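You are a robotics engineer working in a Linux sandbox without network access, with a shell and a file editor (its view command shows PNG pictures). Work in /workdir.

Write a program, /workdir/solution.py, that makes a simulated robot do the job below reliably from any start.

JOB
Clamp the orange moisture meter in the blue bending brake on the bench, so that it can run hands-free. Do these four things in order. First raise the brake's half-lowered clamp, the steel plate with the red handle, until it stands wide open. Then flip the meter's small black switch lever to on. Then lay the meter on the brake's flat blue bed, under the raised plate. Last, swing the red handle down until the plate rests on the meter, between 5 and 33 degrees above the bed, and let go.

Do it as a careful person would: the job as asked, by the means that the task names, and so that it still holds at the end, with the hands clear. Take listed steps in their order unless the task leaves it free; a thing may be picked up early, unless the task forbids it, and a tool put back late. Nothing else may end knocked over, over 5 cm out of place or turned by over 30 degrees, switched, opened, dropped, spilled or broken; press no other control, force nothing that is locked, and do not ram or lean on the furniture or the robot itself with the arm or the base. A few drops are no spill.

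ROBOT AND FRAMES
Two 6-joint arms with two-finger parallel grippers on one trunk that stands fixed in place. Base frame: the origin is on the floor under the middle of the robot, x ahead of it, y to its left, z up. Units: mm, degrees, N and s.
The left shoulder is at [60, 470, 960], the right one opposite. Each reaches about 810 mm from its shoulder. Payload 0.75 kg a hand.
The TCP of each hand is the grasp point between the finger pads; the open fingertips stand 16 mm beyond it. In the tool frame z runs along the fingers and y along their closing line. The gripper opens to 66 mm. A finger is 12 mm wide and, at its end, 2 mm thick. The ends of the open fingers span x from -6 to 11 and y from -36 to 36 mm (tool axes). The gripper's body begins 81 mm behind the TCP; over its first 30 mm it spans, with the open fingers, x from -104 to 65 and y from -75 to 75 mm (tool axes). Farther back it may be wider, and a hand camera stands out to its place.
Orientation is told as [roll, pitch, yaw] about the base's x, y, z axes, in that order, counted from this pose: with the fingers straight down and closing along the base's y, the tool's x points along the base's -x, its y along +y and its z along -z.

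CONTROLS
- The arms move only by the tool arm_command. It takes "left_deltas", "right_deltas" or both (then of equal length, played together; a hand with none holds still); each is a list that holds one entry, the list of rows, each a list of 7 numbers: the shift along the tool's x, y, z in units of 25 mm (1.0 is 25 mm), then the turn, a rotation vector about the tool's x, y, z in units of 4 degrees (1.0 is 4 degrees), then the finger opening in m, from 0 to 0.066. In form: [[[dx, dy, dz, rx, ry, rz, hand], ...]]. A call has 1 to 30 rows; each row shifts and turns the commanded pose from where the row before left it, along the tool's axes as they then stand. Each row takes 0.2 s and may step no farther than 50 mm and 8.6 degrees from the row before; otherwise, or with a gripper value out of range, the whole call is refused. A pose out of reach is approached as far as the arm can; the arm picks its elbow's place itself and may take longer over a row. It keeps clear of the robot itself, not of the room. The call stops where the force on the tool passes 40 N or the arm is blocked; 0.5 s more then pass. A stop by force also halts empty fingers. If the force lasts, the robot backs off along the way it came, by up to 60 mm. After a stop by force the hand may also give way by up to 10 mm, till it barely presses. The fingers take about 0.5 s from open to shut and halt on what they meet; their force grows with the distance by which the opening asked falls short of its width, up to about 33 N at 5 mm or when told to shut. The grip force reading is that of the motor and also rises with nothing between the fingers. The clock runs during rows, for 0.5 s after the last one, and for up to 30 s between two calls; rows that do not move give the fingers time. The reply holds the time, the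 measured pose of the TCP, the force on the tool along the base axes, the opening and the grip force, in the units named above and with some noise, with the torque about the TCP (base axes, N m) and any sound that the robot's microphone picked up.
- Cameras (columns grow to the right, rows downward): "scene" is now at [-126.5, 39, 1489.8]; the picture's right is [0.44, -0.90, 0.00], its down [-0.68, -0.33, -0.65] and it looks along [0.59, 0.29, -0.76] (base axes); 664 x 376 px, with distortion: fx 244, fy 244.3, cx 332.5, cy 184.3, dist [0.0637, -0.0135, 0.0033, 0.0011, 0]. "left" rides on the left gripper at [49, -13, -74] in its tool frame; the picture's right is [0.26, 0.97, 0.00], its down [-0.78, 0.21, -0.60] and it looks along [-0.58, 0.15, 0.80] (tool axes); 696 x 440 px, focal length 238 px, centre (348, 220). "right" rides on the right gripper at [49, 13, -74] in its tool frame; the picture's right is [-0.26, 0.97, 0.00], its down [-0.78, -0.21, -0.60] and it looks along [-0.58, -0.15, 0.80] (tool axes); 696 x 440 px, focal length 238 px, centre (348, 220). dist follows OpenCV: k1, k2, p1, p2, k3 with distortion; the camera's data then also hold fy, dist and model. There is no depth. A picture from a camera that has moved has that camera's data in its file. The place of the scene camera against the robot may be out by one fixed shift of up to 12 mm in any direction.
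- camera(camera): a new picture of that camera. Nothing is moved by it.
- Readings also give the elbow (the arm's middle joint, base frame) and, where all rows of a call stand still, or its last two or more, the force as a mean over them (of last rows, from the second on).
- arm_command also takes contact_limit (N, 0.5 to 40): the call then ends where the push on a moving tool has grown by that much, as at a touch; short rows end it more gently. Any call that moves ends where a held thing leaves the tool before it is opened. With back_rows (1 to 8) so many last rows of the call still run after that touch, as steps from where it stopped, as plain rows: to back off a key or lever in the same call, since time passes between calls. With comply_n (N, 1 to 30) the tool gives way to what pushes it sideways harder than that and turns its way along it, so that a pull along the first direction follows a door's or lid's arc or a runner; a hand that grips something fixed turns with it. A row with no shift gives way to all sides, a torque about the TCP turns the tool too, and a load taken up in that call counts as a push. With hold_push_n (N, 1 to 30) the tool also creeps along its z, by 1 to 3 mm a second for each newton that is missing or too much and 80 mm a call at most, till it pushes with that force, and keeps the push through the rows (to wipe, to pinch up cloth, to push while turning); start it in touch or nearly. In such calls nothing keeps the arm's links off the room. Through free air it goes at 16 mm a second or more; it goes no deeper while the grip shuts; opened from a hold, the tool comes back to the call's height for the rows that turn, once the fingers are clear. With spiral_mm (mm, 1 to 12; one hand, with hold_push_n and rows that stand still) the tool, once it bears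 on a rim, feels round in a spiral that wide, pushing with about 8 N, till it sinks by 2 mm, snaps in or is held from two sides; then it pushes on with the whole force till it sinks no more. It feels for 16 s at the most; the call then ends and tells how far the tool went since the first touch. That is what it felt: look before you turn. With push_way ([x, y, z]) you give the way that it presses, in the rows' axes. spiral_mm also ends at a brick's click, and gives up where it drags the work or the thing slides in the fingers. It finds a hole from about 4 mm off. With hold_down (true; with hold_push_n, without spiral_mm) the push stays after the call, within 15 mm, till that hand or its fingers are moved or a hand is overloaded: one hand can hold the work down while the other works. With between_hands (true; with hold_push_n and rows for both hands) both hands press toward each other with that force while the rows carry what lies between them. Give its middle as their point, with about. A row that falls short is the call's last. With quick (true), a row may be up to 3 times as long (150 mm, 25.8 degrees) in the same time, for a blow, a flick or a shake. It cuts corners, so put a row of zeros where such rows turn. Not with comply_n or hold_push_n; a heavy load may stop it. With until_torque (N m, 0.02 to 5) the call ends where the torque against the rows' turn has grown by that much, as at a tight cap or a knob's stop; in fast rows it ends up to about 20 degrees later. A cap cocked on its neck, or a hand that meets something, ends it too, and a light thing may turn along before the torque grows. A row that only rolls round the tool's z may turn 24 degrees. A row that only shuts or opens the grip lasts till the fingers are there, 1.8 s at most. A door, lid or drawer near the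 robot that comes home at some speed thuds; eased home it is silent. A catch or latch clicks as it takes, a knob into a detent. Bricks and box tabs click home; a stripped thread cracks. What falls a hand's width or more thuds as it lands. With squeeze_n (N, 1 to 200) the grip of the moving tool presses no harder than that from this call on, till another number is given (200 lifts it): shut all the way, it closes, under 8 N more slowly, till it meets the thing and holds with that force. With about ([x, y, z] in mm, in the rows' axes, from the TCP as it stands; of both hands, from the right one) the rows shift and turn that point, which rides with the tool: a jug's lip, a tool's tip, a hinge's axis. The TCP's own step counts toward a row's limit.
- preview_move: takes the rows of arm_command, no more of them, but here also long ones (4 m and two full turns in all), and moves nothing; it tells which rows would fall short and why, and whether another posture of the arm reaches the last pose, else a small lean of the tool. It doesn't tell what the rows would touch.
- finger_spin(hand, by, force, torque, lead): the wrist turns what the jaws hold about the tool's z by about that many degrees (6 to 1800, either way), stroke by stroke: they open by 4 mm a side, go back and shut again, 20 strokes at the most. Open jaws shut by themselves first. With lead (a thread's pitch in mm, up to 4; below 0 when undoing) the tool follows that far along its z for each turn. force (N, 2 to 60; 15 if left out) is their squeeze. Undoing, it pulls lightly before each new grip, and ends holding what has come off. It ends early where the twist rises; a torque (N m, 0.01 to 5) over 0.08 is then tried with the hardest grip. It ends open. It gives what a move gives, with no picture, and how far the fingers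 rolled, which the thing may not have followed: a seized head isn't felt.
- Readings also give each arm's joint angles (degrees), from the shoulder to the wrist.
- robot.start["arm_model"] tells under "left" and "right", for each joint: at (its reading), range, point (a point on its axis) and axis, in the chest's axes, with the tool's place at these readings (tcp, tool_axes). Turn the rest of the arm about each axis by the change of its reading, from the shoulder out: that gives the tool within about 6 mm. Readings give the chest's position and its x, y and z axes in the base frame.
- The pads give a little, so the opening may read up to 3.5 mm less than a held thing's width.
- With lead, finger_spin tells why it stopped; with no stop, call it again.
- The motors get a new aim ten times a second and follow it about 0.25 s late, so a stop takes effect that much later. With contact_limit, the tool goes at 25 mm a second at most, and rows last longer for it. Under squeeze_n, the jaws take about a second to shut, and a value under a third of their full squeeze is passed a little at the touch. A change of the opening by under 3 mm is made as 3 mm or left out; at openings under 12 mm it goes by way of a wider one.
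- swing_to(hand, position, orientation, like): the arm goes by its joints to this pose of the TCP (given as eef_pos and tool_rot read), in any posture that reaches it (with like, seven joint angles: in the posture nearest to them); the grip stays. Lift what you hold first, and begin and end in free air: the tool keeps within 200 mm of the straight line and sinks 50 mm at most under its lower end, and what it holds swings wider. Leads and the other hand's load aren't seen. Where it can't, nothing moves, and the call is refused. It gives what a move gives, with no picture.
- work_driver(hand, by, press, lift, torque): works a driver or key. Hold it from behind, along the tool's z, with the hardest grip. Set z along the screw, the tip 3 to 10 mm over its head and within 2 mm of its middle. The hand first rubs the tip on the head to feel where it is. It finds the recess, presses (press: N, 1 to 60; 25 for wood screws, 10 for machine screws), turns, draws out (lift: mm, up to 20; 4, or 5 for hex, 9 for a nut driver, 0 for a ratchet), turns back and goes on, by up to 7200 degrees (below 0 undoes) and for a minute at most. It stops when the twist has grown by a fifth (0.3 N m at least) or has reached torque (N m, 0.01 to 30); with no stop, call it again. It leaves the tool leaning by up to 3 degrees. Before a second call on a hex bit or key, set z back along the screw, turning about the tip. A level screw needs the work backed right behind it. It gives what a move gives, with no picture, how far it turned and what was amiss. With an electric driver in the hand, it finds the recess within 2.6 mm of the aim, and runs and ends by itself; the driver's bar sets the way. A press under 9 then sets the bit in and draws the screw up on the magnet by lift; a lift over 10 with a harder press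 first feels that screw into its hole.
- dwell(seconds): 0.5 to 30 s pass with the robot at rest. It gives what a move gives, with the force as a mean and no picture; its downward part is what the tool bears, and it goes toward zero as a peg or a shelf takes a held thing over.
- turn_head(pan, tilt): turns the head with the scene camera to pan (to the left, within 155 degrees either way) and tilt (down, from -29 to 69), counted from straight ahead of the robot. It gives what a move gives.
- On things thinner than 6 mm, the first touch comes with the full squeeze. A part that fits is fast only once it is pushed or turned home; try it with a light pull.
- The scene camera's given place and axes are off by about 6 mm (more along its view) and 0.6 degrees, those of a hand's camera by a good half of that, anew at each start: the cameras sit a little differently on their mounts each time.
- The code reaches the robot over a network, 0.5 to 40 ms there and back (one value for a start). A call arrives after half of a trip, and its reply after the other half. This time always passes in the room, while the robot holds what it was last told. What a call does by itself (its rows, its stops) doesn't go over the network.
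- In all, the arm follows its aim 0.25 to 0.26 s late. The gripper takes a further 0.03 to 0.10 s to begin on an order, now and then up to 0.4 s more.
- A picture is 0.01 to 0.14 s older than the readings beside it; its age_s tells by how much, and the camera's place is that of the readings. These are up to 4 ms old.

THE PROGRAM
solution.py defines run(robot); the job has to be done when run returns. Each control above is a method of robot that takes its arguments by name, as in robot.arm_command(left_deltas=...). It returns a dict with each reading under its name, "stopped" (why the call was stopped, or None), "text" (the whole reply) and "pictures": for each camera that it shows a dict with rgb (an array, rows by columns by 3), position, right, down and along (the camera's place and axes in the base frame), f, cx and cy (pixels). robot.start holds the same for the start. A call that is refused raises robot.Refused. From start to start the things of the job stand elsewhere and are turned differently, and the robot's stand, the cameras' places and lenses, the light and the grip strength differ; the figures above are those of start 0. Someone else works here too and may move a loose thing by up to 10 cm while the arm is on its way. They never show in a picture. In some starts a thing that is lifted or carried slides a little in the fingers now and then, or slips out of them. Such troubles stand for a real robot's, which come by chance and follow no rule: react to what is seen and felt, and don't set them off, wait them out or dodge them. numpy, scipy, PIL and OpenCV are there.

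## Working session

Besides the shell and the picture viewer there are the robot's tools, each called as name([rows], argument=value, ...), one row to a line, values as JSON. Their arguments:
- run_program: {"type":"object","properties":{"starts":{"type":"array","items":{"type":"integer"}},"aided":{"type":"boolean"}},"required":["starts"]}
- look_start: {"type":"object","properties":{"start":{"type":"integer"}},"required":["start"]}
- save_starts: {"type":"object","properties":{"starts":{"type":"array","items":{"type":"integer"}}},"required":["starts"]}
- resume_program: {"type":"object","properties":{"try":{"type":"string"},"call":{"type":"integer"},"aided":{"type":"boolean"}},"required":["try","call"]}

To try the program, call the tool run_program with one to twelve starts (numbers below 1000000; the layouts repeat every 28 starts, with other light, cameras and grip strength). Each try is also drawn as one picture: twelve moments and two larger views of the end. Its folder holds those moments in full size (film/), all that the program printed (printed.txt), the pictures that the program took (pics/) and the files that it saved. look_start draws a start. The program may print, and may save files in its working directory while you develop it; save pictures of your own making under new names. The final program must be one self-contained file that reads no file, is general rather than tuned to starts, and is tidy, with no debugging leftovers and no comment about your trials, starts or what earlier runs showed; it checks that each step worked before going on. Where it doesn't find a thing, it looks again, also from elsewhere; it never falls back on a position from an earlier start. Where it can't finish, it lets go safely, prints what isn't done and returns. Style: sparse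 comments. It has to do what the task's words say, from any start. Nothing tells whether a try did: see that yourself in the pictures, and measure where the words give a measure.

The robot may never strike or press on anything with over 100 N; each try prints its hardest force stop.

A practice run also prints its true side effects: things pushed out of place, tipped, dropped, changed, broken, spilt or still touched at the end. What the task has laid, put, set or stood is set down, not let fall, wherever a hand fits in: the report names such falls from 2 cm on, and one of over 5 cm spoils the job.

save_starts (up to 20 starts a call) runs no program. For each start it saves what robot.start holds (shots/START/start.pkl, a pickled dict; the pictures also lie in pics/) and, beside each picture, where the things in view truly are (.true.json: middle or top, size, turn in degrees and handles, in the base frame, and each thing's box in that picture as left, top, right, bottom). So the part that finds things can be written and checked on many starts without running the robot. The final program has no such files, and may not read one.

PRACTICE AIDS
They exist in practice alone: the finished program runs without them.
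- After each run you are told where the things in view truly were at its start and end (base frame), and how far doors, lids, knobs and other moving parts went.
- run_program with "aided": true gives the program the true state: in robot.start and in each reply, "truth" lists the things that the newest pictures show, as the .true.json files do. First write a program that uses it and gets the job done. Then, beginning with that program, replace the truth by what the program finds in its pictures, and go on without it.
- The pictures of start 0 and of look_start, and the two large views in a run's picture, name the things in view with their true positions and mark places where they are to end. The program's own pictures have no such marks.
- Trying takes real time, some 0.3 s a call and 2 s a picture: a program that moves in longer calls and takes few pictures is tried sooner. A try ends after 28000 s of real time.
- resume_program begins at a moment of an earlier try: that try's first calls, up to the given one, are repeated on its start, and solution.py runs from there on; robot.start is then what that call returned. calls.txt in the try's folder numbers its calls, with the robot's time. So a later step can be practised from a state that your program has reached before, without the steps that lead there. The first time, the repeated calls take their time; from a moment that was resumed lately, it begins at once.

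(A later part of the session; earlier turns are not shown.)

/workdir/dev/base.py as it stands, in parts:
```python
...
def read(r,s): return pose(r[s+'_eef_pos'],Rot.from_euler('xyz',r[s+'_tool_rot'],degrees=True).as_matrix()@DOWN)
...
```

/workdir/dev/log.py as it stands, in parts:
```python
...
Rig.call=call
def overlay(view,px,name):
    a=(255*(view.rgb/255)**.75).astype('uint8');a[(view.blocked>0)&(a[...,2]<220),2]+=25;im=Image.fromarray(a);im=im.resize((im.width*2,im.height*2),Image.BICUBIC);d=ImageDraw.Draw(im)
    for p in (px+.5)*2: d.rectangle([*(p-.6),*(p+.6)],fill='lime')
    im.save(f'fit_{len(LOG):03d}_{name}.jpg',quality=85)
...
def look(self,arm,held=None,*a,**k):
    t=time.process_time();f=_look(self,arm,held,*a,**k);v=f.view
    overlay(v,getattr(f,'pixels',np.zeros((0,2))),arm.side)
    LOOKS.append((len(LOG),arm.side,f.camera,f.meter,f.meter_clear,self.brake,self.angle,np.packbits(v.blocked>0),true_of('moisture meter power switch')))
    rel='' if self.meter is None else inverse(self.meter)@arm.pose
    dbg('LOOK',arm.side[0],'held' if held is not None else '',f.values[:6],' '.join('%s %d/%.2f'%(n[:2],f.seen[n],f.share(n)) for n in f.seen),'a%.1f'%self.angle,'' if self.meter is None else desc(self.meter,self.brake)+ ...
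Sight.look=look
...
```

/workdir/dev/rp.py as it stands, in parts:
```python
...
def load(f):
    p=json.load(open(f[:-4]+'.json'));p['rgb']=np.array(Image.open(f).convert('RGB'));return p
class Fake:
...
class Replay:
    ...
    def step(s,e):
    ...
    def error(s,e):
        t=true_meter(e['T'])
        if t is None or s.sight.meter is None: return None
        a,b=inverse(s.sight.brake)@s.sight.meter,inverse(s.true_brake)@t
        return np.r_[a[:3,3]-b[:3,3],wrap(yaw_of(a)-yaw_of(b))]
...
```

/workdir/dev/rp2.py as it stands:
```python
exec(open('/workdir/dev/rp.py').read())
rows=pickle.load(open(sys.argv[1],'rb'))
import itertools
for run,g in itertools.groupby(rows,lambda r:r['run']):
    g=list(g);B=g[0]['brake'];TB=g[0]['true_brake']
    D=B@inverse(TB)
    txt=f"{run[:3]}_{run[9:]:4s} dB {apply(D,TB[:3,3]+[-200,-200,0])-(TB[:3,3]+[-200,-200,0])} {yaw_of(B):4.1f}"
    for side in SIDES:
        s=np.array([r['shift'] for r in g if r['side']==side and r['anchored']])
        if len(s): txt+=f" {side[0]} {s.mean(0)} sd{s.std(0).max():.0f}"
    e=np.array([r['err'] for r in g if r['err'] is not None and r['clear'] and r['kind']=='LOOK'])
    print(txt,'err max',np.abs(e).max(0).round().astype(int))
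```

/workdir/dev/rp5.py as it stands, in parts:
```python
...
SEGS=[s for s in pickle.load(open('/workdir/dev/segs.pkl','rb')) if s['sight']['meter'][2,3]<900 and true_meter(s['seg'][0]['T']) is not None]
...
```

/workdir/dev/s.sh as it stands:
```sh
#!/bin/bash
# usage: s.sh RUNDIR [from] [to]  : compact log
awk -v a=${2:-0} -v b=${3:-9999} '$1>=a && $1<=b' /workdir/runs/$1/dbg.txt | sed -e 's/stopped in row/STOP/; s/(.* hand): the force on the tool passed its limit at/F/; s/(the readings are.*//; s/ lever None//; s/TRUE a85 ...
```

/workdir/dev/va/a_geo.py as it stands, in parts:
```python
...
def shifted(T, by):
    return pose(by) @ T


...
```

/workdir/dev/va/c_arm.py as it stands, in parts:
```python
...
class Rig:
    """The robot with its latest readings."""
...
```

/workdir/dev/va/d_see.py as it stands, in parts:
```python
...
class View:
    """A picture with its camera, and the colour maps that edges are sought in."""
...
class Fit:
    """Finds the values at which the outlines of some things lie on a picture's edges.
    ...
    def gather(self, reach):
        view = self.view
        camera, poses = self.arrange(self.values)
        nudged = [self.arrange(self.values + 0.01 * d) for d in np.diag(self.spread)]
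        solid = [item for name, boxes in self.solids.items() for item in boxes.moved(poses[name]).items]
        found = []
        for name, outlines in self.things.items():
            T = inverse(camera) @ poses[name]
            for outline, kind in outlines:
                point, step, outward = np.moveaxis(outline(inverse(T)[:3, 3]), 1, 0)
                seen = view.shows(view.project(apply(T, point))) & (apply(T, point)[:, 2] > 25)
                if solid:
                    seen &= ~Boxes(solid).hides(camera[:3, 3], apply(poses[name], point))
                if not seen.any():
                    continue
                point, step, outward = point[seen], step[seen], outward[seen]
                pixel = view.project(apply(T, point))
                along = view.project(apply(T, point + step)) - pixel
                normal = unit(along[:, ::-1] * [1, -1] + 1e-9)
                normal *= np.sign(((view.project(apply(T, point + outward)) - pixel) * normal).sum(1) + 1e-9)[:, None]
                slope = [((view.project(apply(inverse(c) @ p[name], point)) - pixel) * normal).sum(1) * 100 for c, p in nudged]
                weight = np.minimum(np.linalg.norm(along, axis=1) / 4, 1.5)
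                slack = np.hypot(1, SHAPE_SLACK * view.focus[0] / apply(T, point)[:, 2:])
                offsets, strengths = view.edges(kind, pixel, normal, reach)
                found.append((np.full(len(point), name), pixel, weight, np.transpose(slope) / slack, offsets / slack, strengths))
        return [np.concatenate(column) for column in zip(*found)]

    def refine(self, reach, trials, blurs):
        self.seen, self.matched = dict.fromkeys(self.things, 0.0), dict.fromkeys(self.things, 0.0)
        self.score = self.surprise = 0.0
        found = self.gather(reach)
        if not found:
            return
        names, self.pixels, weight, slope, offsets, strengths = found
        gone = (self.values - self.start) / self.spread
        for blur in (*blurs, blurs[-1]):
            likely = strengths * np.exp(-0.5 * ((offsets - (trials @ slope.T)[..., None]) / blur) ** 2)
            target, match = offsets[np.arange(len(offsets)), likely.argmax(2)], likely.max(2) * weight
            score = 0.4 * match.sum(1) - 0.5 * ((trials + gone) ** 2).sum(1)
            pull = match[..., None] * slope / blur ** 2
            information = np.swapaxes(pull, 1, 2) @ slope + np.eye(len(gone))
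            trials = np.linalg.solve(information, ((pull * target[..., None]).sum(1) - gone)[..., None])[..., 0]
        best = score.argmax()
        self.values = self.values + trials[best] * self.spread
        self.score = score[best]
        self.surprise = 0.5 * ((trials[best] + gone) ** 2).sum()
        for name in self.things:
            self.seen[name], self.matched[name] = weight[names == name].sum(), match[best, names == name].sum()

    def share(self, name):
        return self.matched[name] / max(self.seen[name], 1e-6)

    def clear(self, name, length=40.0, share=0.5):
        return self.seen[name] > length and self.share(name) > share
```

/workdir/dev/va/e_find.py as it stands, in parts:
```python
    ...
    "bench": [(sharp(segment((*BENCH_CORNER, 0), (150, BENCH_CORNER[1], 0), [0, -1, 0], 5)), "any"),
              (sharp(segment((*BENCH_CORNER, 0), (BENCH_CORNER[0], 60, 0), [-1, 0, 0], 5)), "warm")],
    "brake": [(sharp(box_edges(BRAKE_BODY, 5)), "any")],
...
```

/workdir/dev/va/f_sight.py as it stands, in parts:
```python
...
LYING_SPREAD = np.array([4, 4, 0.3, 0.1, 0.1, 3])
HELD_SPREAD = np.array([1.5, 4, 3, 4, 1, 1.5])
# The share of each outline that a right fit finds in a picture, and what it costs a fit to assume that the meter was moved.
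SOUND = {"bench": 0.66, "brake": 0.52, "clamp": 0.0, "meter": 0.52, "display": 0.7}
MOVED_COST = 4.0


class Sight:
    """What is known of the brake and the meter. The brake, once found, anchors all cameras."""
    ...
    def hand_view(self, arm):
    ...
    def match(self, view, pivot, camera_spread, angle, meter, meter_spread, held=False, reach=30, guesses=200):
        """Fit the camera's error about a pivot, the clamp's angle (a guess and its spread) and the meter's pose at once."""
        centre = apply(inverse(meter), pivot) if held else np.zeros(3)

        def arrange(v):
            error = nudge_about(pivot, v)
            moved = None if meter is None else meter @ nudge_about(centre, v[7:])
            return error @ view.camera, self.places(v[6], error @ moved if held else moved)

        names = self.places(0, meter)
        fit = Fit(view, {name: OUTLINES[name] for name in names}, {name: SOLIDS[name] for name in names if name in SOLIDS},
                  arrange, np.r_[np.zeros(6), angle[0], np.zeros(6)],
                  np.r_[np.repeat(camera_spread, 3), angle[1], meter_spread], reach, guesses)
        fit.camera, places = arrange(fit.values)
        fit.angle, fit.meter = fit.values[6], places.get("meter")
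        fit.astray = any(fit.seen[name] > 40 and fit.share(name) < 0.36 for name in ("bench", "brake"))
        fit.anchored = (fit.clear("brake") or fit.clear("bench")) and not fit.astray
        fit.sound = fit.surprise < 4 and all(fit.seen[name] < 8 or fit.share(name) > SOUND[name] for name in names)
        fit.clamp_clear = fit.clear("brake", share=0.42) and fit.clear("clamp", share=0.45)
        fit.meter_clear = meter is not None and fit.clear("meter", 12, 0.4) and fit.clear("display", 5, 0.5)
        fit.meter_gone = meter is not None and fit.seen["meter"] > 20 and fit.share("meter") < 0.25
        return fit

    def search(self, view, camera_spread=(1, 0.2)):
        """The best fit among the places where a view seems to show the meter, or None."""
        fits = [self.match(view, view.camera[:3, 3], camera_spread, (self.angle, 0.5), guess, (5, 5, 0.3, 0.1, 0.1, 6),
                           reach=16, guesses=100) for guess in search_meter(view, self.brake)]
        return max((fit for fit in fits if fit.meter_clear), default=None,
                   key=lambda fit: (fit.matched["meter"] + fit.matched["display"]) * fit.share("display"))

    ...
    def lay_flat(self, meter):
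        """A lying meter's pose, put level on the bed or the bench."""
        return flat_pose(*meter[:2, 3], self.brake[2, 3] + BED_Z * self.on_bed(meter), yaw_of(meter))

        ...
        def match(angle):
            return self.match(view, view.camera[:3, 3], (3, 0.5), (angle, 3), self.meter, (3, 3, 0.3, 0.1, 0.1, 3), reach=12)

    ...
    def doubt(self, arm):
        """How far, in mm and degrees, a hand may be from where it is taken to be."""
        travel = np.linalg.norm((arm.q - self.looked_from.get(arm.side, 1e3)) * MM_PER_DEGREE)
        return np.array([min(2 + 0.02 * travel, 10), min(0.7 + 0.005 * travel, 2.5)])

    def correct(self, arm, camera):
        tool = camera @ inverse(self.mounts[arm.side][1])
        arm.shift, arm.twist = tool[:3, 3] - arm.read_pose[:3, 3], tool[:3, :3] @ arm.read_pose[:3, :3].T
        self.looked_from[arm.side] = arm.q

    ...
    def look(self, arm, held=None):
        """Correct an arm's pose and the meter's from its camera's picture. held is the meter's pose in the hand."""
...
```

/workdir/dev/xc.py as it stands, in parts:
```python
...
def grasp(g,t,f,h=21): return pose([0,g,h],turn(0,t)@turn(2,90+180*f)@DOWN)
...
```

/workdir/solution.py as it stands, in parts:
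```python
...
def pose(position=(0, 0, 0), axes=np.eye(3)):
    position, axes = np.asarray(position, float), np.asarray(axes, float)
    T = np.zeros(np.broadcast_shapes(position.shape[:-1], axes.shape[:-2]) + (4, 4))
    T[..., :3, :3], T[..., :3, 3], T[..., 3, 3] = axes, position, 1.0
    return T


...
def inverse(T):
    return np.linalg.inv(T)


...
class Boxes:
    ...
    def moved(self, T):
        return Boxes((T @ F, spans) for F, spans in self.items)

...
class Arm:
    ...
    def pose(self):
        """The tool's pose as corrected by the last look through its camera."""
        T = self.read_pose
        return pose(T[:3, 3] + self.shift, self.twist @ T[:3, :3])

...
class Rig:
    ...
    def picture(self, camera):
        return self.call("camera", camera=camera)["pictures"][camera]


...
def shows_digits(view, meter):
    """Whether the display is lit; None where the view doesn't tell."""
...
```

```bash
cd /workdir && sed -i 's/5)), "warm")/5)), "any")/' src/e_find.py && sed -i '/"warm": (r - b)/d' src/d_see.py && cat > dev/rp8.py <<'E'
"""Segments in which the hand's estimate is knocked off just after the grasp."""
exec(open('/workdir/dev/rp5.py').read().split("def work")[0])
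def work(k):
    S=SEGS[k];rng=np.random.default_rng(k);R=Replay.__new__(Replay);R.rig=Rig(Fake());R.sight=Sight(R.rig);R.rig.picture=lambda c:load(R.file);R.held=None
    vars(R.sight).update(copy.deepcopy(S['sight']));R.true_brake=S['true_brake']
    for side,a in R.rig.arms.items(): a.shift,a.twist=S['arms'][side]
    out=[];knocked=False
    for e in S['seg']:
        if e['held'] and not knocked:
            knocked=True;a=rng.uniform(0,2*np.pi);move=25*np.array([np.cos(a),np.sin(a),0]);R.sight.meter=shifted(R.sight.meter,move);arm=R.rig.arms[e['side']];arm.shift=arm.shift+move
        fit=R.step(e);err=R.error(e)
        if knocked and err is not None: out.append('%.0f%s'%(np.linalg.norm(err[:3]),'!'*bool(getattr(fit,'astray',0))))
    return k,S['run'],' '.join(out)
if __name__=='__main__':
    with Pool(2) as p: rows=p.map(work,[k for k,S in enumerate(SEGS) if sum(e['held'] for e in S['seg'])>3],2)
    bad=[r for r in rows if int(r[2].split()[-1].strip('!'))>6]
    print(len(rows),len(bad));[print(*r) for r in bad]
E
python3 dev/rp8.py > dev/k_new.txt 2>&1; python3 dev/rp1.py dev/rp_new.pkl; cat dev/k_new.txt; python3 dev/rp3.py dev/rp_new.pkl | grep -E 'held|err'
```

```text
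Still running in the background as job /tmp/bash_jobs.1000/86780476c7b1 (pid 9249).
```

```bash
cd /workdir && cat /tmp/bash_jobs.1000/86780476c7b1/stdout; python3 dev/rp2.py dev/rp_new.pkl | awk '{print $1, $(NF-3),$(NF-2),$(NF-1),$NF}' | tr '\n' ';'
```

```text
1688 719.687991142273
111 19
3 011_start32 27 27! 32 34 32 32
8 011_start33 24! 32 63 64 64! 64! 64! 64!
10 011_start38 25! 24! 29 40 45 45 45! 47 46
21 011_start42 24 25 48 43
23 011_start42 15 23 24 24 20
24 011_start42 24 48 49 48
29 011_start42 23 31 34 35 36
41 012_start16 38 47 61 57 48 53 47 44 48 47 47
42 012_start18 25 36 37 50 48
49 012_start21 32 33! 34! 13 13! 13 13
58 017_start17 22 22! 20 19
72 017_start21 25 37 36 37! 36!
79 017_start25 27! 26! 32 43 40 36
101 021_start110 23! 52 57 63 58 68 82 81 81
113 021_start114 24! 34 44 44! 42 42!
121 021_start116 26 26 26 26
123 021_start116 14 14 17 19
142 026_start122 33 36 36 34
158 026_start126 35 37 36 33
held False 587
 err rms [0.8 1.  0.1 0.3] p99 [1.7 3.8 0.  0.9] max [6.1 9.2 1.  1.5]
held True 828
 err rms [1.1 1.3 1.5 0.4] p99 [3.1 4.  4.3 1.1] max [6.9 5.9 7.2 1.7]
011_32 [2 2 3 1];011_33 [3 2 4 1];011_38 [2 2 4 1];011_39 [1 2 3 1];011_40 [2 4 2 1];011_42 [2 2 4 2];012_15 [5 3 5 1];012_16 [2 2 4 1];012_18 [2 2 4 1];012_21 [2 2 7 1];012_24 [2 4 3 1];017_17 [3 9 3 1];017_19 [6 3 3 1];017_20 [2 3 3 1];017_21 [2 2 3 1];017_23 [2 2 7 1];017_25 [2 3 3 1];017_27 [4 5 4 2];017_42 [2 1 3 1];021_108 [7 5 2 1];021_109 [3 3 3 1];021_110 [2 1 2 0];021_111 [1 2 2 1];021_112 [5 4 2 0];021_113 [2 3 2 1];021_114 [3 4 6 1];021_115 [2 2 3 1];021_116 [3 6 4 1];021_117 [3 3 3 1];021_118 [4 2 2 1];021_119 [4 4 3 1];026_120 [3 3 2 1];026_121 [2 2 1 1];026_122 [2 2 3 1];026_123 [2 3 2 1];026_124 [2 4 6 1];026_125 [1 2 2 1];026_126 [2 4 4 1];026_153 [3 3 2 1];
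```

```bash
cd /workdir && dev/s.sh 026_start153 | grep -E '==|!!|STOP|heard' | cut -c1-150; dev/s.sh 026_start153 | grep -B8 -A8 slipped | cut -c1-200 | head -24; dev/s.sh 026_start125 | grep -E '==|!!|STOP|heard' | cut -c1-150 | head -30
```

```text
2 == swing 85.0
23 == find_meter
24 == tow right g-37 t12 c-1 (-161.4,-229.3,0.0|75.6)
37 == carry left g10 t-38 c-1 (-170.0,-245.0,0.0|75.0)
37 == take left g10 t-38 c-1
49 == set_down (-170.0,-245.0,0.0|75.0)
53 == let_go
58 == flip left g22 t-30 c-1 g-7 t23 c+1
58 == take left g22 t-30 c-1
74 == stroke right g-7 t23 c+1 4
89 r n 1 t 148.9 at [484.5 -15.2 918.3] F [29 13 0] o 0.0 heard=click
95 == let_go
100 == carry left g-2 t-50 c-1 (-60.0,-146.0,100.0|60.0)
100 == take left g-2 t-50 c-1
110 l n 9 t 183.3 at [426. -14.3 936. ] F [0 0 0] o 0.0 STOP 9 (left hand): the held thing left the tool; the commanded pose is now the stopped in row
110 !! carry Trouble('the meter slipped out of the fingers')
110 == let_go
116 == find_meter
117 == carry left g-2 t-50 c-1 (-60.0,-146.0,100.0|60.0)
117 == take left g-2 t-50 c-1
138 == set_down (-60.0,-146.0,100.0|60.0)
142 == let_go
147 == lower_clamp
147 == swing 15.25
103 l n 6 t 174.1 at [424.6 7.4 917. ] F [-9 17 1] o 65.9 
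104 l n 4 t 175.4 at [439. 5.5 905.5] F [-10 15 2] o 65.9 
105 l n 2 t 176.3 at [438.3 1.9 904.2] F [-8 16 1] o 65.9 
106 LOOK l [-0.2 -1.4 -0.7 0.2 0. 0.3] be 79/0.60 br 132/0.56 me 151/0.72 di 86/0.82 a85.5 (-167.0,-242.8,0.0|74.7) tcp [-1.5 17.4 43.8] t-50 ON TRUE (-166.8,-240.8,0.0|74.0) tilt0 sw25
107 l n 8 t 178.7 at [455.5 -2.9 878.8] F [-10 15 4] o 65.9 
108 l n 5 t 180.4 at [456. -3.3 878.9] F [-11 15 4] o 55.5 
109 LOOK l held [ 1. 1. -0.5 -0.7 -0.5 -0. ] be 36/0.47 br 88/0.56 me 139/0.59 di 110/0.82 a85.5 (-165.9,-243.0,-1.0|74.4) tcp [-0.1 -0.5 19.6] t-50 ON TRUE (-166.8,-241.8,0.0|74.0) tilt0 sw25
110 l n 9 t 183.3 at [426. -14.3 936. ] F [0 0 0] o 0.0 STOP 9 (left hand): the held thing left the tool; the commanded pose is now the stopped in row 9 (left hand)=the held thing left the tool; the c
110 !! carry Trouble('the meter slipped out of the fingers')
110 == let_go
111 l n 1 t 184.1 at [425.4 -14.5 935.2] F [ 0 -4 -3] o 0.0 
112 l n 5 t 186.4 at [425.3 -14.5 935.2] F [ 0 0 -1] o 65.9 
113 l n 7 t 188.3 at [405.9 -8.7 969.4] F [ 10 -15 -4] o 65.9 
114 l n 7 t 190.2 at [371.9 4.7 985.2] F [ 8 -19 -1] o 65.9 
115 l n 30 t 196.8 at [ 183.1 340.2 1136.3] F [ 4 -4 10] o 65.9 
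116 l n 5 t 198.3 at [ 193.2 406.6 1153.1] F [ 2 -3 12] o 65.9 
116 == find_meter
2 == swing 85.0
23 == find_meter
24 == tow right g-37 t12 c-1 (-161.5,-229.0,0.0|75.8)
40 == carry left g10 t-38 c-1 (-170.0,-245.0,0.0|75.0)
40 == take left g10 t-38 c-1
44 !! take Trouble("the meter isn't where it was")
44 !! carry Trouble("the meter isn't where it was")
46 == find_meter
47 == tow right g-34 t-4 c-1 (-141.0,-243.3,0.0|74.1)
62 == tow right g-39 t21 c-1 (-180.1,-237.2,0.0|61.9)
76 == flip left g22 t-30 c-1 g-7 t23 c+1
76 == take left g22 t-30 c-1
92 == stroke right g-7 t23 c+1 4
105 r n 1 t 219.1 at [477.6 -29.8 915.1] F [20 9 -1] o 0.0 heard=click
110 == let_go
115 == carry left g-2 t-50 c-1 (-60.0,-146.0,100.0|60.0)
115 == take left g-2 t-50 c-1
135 == set_down (-60.0,-146.0,100.0|60.0)
139 == let_go
144 == lower_clamp
144 == swing 15.25
```

```bash
cd /workdir && for r in 026_start121 026_start122; do dev/s.sh $r | grep -B3 -A3 -E 'STOP' | cut -c1-170; echo; done; sed -n '/def look(self/,$p' src/f_sight.py
```

```text
13 l n 5 t 27.9 at [ 471.4 185.4 1053.7] F [-10 14 0] o 11.6 
14 l n 20 t 32.4 at [ 473.2 258.4 1067.7] F [ 30 -19 -1] o 11.6 
15 l n 1 t 33.1 at [ 473.4 261.2 1066.8] F [ 32 -23 0] o 11.6 
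16 l n 1 t 34.1 at [ 473.7 261.1 1066.8] F [ 2 5 -2] o 11.6 STOP 1 F 40 N (the readings stopped in row 1 (left hand)=the force on the tool passed its limit at 40 N 
17 l n 1 t 34.8 at [ 473.8 261.1 1066.8] F [ 5 -3 -1] o 11.6 
18 l n 5 t 37.4 at [ 473.9 261. 1066.8] F [-1 2 0] o 43.5 
19 l n 8 t 39.5 at [ 423.7 241.1 1087.7] F [ 9 -10 -2] o 43.5 

13 l n 5 t 27.8 at [ 483.6 186.2 1054.2] F [-11 14 0] o 12.2 
14 l n 20 t 32.4 at [ 488.6 261.1 1068.6] F [ 26 -17 -3] o 12.2 
15 l n 1 t 33.1 at [ 488.7 263.7 1067.9] F [ 29 -23 -1] o 12.2 
16 l n 1 t 34.2 at [ 488.9 263.8 1067.8] F [4 0 0] o 12.3 STOP 1 F 40 N (the readings stopped in row 1 (left hand)=the force on the tool passed its limit at 40 N 
17 l n 1 t 34.9 at [ 489.1 263.7 1067.8] F [ 2 -1 -2] o 12.3 
18 l n 5 t 36.6 at [ 489.1 263.7 1067.8] F [ 0 0 -2] o 44.3 
19 l n 8 t 38.8 at [ 439. 246.5 1085.3] F [ 6 -5 -5] o 44.3 

    def look(self, arm, held=None):
        """Correct an arm's pose and the meter's from its camera's picture. held is the meter's pose in the hand."""
        view, spread, tcp = self.hand_view(arm), self.doubt(arm), arm.pose[:3, 3]
        meter, freedom = (self.meter, LYING_SPREAD) if held is None else (arm.pose @ held, HELD_SPREAD)
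        angle = (self.angle, 0.3)
        fit = self.match(view, tcp, spread, angle, meter, freedom, held is not None)
        if not (fit.sound and fit.meter_clear):
            if held is None:
                around = self.match(view, tcp, spread + (2, 0.4), angle, None, freedom, reach=36, guesses=400)
                view.camera = around.camera
                other, cost = self.search(view, spread / 2), around.surprise + MOVED_COST
            else:
                other, cost = self.match(view, tcp, spread + (8, 1), angle, meter, 2.2 * freedom, True, 66, 1000), MOVED_COST
            if other and (other.meter_clear, other.score - cost) > (fit.meter_clear, fit.score):
                fit = other
        if fit.anchored or (fit.meter_clear and held is None):
            self.correct(arm, fit.camera)
        fit.lit = None
        if fit.meter_clear:
            meter = arm.pose @ self.mounts[arm.side][1] @ inverse(fit.camera) @ fit.meter
            self.meter = meter if held is not None else self.lay_flat(meter)
            view.camera = fit.camera
            fit.lit = shows_digits(view, fit.meter)
            self.lit = self.lit if fit.lit is None else fit.lit
        return fit
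```

```bash
cd /workdir && for r in runs/01[1278]_* runs/02[16]_*; do grep -q "isn't where\|no longer\|doesn't lie" $r/printed.txt 2>/dev/null && { echo -n "$(basename $r): "; grep -E '==|!!' $r/dbg.txt | awk '{ if($2=="!!"){ if($3=="take"||$3=="tow"||$3=="flip"&&last!="take") printf "[!%s] ", $3; last=$3} else if($3~/carry|flip|tow|lower/) printf "%s-%s ", $3, substr($4,1,1)}' | cut -c1-150; echo; }; done | grep -v '^$'
```

```text
011_start32: carry-r flip-l [!take] carry-r carry-r flip-l carry-r lower_clamp- 
012_start16: carry-l carry-l flip-l carry-r [!take] carry-r lower_clamp- 
012_start18: carry-r flip-l [!take] carry-r flip-l carry-r lower_clamp- 
017_start17: carry-r [!take] flip-l carry-l carry-l carry-r carry-r carry-l lower_clamp- 
017_start19: carry-l [!take] carry-r flip-l carry-l carry-r lower_clamp- 
017_start20: carry-r [!take] carry-r flip-l carry-r lower_clamp- 
018_start100: carry-r carry-l [!take] 
018_start104: carry-r [!take] carry-r carry-l flip-r carry-l carry-r lower_clamp- 
018_start105: carry-r flip-l carry-l [!take] carry-l carry-l lower_clamp- 
018_start107: carry-r flip-l [!take] flip-l carry-l carry-r lower_clamp- 
021_start111: carry-l flip-r carry-r carry-l carry-r [!take] 
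021_start116: carry-r carry-r flip-l [!take] carry-r flip-l carry-r lower_clamp- 
026_start121: carry-r 
026_start125: tow-r carry-l [!take] tow-r tow-r flip-l carry-l lower_clamp- 
026_start126: carry-r flip-l carry-l [!take] carry-l carry-l carry-l lower_clamp- 
```

```bash
cd /workdir && python3 - <<'E'
p='src/f_sight.py';s=open(p).read()
old=s[s.index('    def look(self, arm, held=None):'):]
new='''    def look(self, arm, held=None):
        """Correct an arm's pose and the meter's from its camera's picture. held is the meter's pose in the hand."""
        view, spread, tcp, angle = self.hand_view(arm), self.doubt(arm), arm.pose[:3, 3], (self.angle, 0.3)
        meter, freedom = (self.meter, LYING_SPREAD) if held is None else (arm.pose @ held, HELD_SPREAD)
        fit = self.match(view, tcp, spread, angle, meter, freedom, held is not None)
        if not (fit.sound and fit.meter_clear):
            if held is None:
                # The meter may have been moved: go by the surroundings alone, then seek it anew.
                around = self.match(view, tcp, spread + (2, 0.4), angle, None, freedom, reach=36, guesses=400)
                view.camera = around.camera
                other, handicap = self.search(view, spread / 2), around.surprise + 4
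            else:
                other, handicap = self.match(view, tcp, spread + (8, 1), angle, meter, 2.2 * freedom, True, 66, 1000), 10
            if other and (other.meter_clear, other.score - handicap) > (fit.meter_clear, fit.score):
                fit = other
        if fit.anchored or (fit.meter_clear and held is None):
            self.correct(arm, fit.camera)
        if fit.meter_clear:
            meter = arm.pose @ self.mounts[arm.side][1] @ inverse(fit.camera) @ fit.meter
            self.meter = meter if held is not None else self.lay_flat(meter)
            view.camera = fit.camera
            lit = shows_digits(view, fit.meter)
            self.lit = self.lit if lit is None else lit
        return fit
'''
s=s.replace(old,new)
s=s.replace('''# The share of each outline that a right fit finds in a picture, and what it costs a fit to assume that the meter was moved.
SOUND = {"bench": 0.66, "brake": 0.52, "clamp": 0.0, "meter": 0.52, "display": 0.7}
MOVED_COST = 4.0
''','''# The share of each outline that a fit must find in a picture to go unquestioned.
SOUND = {"bench": 0.66, "brake": 0.52, "meter": 0.52, "display": 0.7}
''')
s=s.replace('''        fit.astray = any(fit.seen[name] > 40 and fit.share(name) < 0.36 for name in ("bench", "brake"))
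        fit.anchored = (fit.clear("brake") or fit.clear("bench")) and not fit.astray
        fit.sound = fit.surprise < 4 and all(fit.seen[name] < 8 or fit.share(name) > SOUND[name] for name in names)
''','''        astray = any(fit.seen[name] > 40 and fit.share(name) < 0.36 for name in ("bench", "brake"))
        fit.anchored = (fit.clear("brake") or fit.clear("bench")) and not astray
        fit.sound = fit.surprise < 4 and all(fit.seen[name] < 8 or fit.share(name) > SOUND[name] for name in SOUND.keys() & names)
''')
open(p,'w').write(s)
p='src/d_see.py';s=open(p).read()
s=s.replace("names, self.pixels, weight, slope, offsets, strengths = found","names, weight, slope, offsets, strengths = found")
s=s.replace("found.append((np.full(len(point), name), pixel, weight,","found.append((np.full(len(point), name), weight,")
open(p,'w').write(s)
p='dev/log.py';s=open(p).read()
s=s.replace("'' if f.lit is None else 'ON' if f.lit else 'off'","'ON' if self.lit else 'off'")
s=s.replace("def overlay(view,px,name):",'''_edges=View.edges;_gather=Fit.gather
def edges(self,kind,pixels,*a):
    self.px.append(pixels);return _edges(self,kind,pixels,*a)
def gather(self,reach):
    self.view.px=[np.zeros((0,2))];r=_gather(self,reach);self.pixels=np.concatenate(self.view.px);return r
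View.edges=edges;Fit.gather=gather
def overlay(view,px,name):''')
open(p,'w').write(s)
E
python3 dev/build.py dev/log.py && cd /tmp && python3 -c "
exec(open('/workdir/solution.py').read())" && cd /workdir && python3 -m pyflakes solution.py 2>&1 | head -5; cat > dev/rp9.py <<'E'
exec(open('/workdir/dev/rp5.py').read().split("if __name__")[0])
for j in [(3,3),(161,1),(141,0),(80,1)]: r=work(j);print(j,*r['out'][0])
E
python3 dev/rp9.py
```

```text
python3.13: No module named pyflakes
(3, 3) [-0.9  0.2  0.   0.5] True True None False be 112/0.88 br 220/0.55 me 116/0.79 di 63/0.94
(161, 1) [-0.3  3.6  0.  -0.1] True True None False be 53/0.94 br 134/0.86 me 125/0.77 di 52/0.83
(141, 0) [-1.1  1.1  0.  -0.1] True True None False be 112/0.84 br 4/0.04 me 119/0.77 di 60/0.91
(80, 1) [-0.5 -0.   0.  -0.2] True True None False be 96/0.89 br 148/0.64 me 100/0.73 di 64/0.93
```

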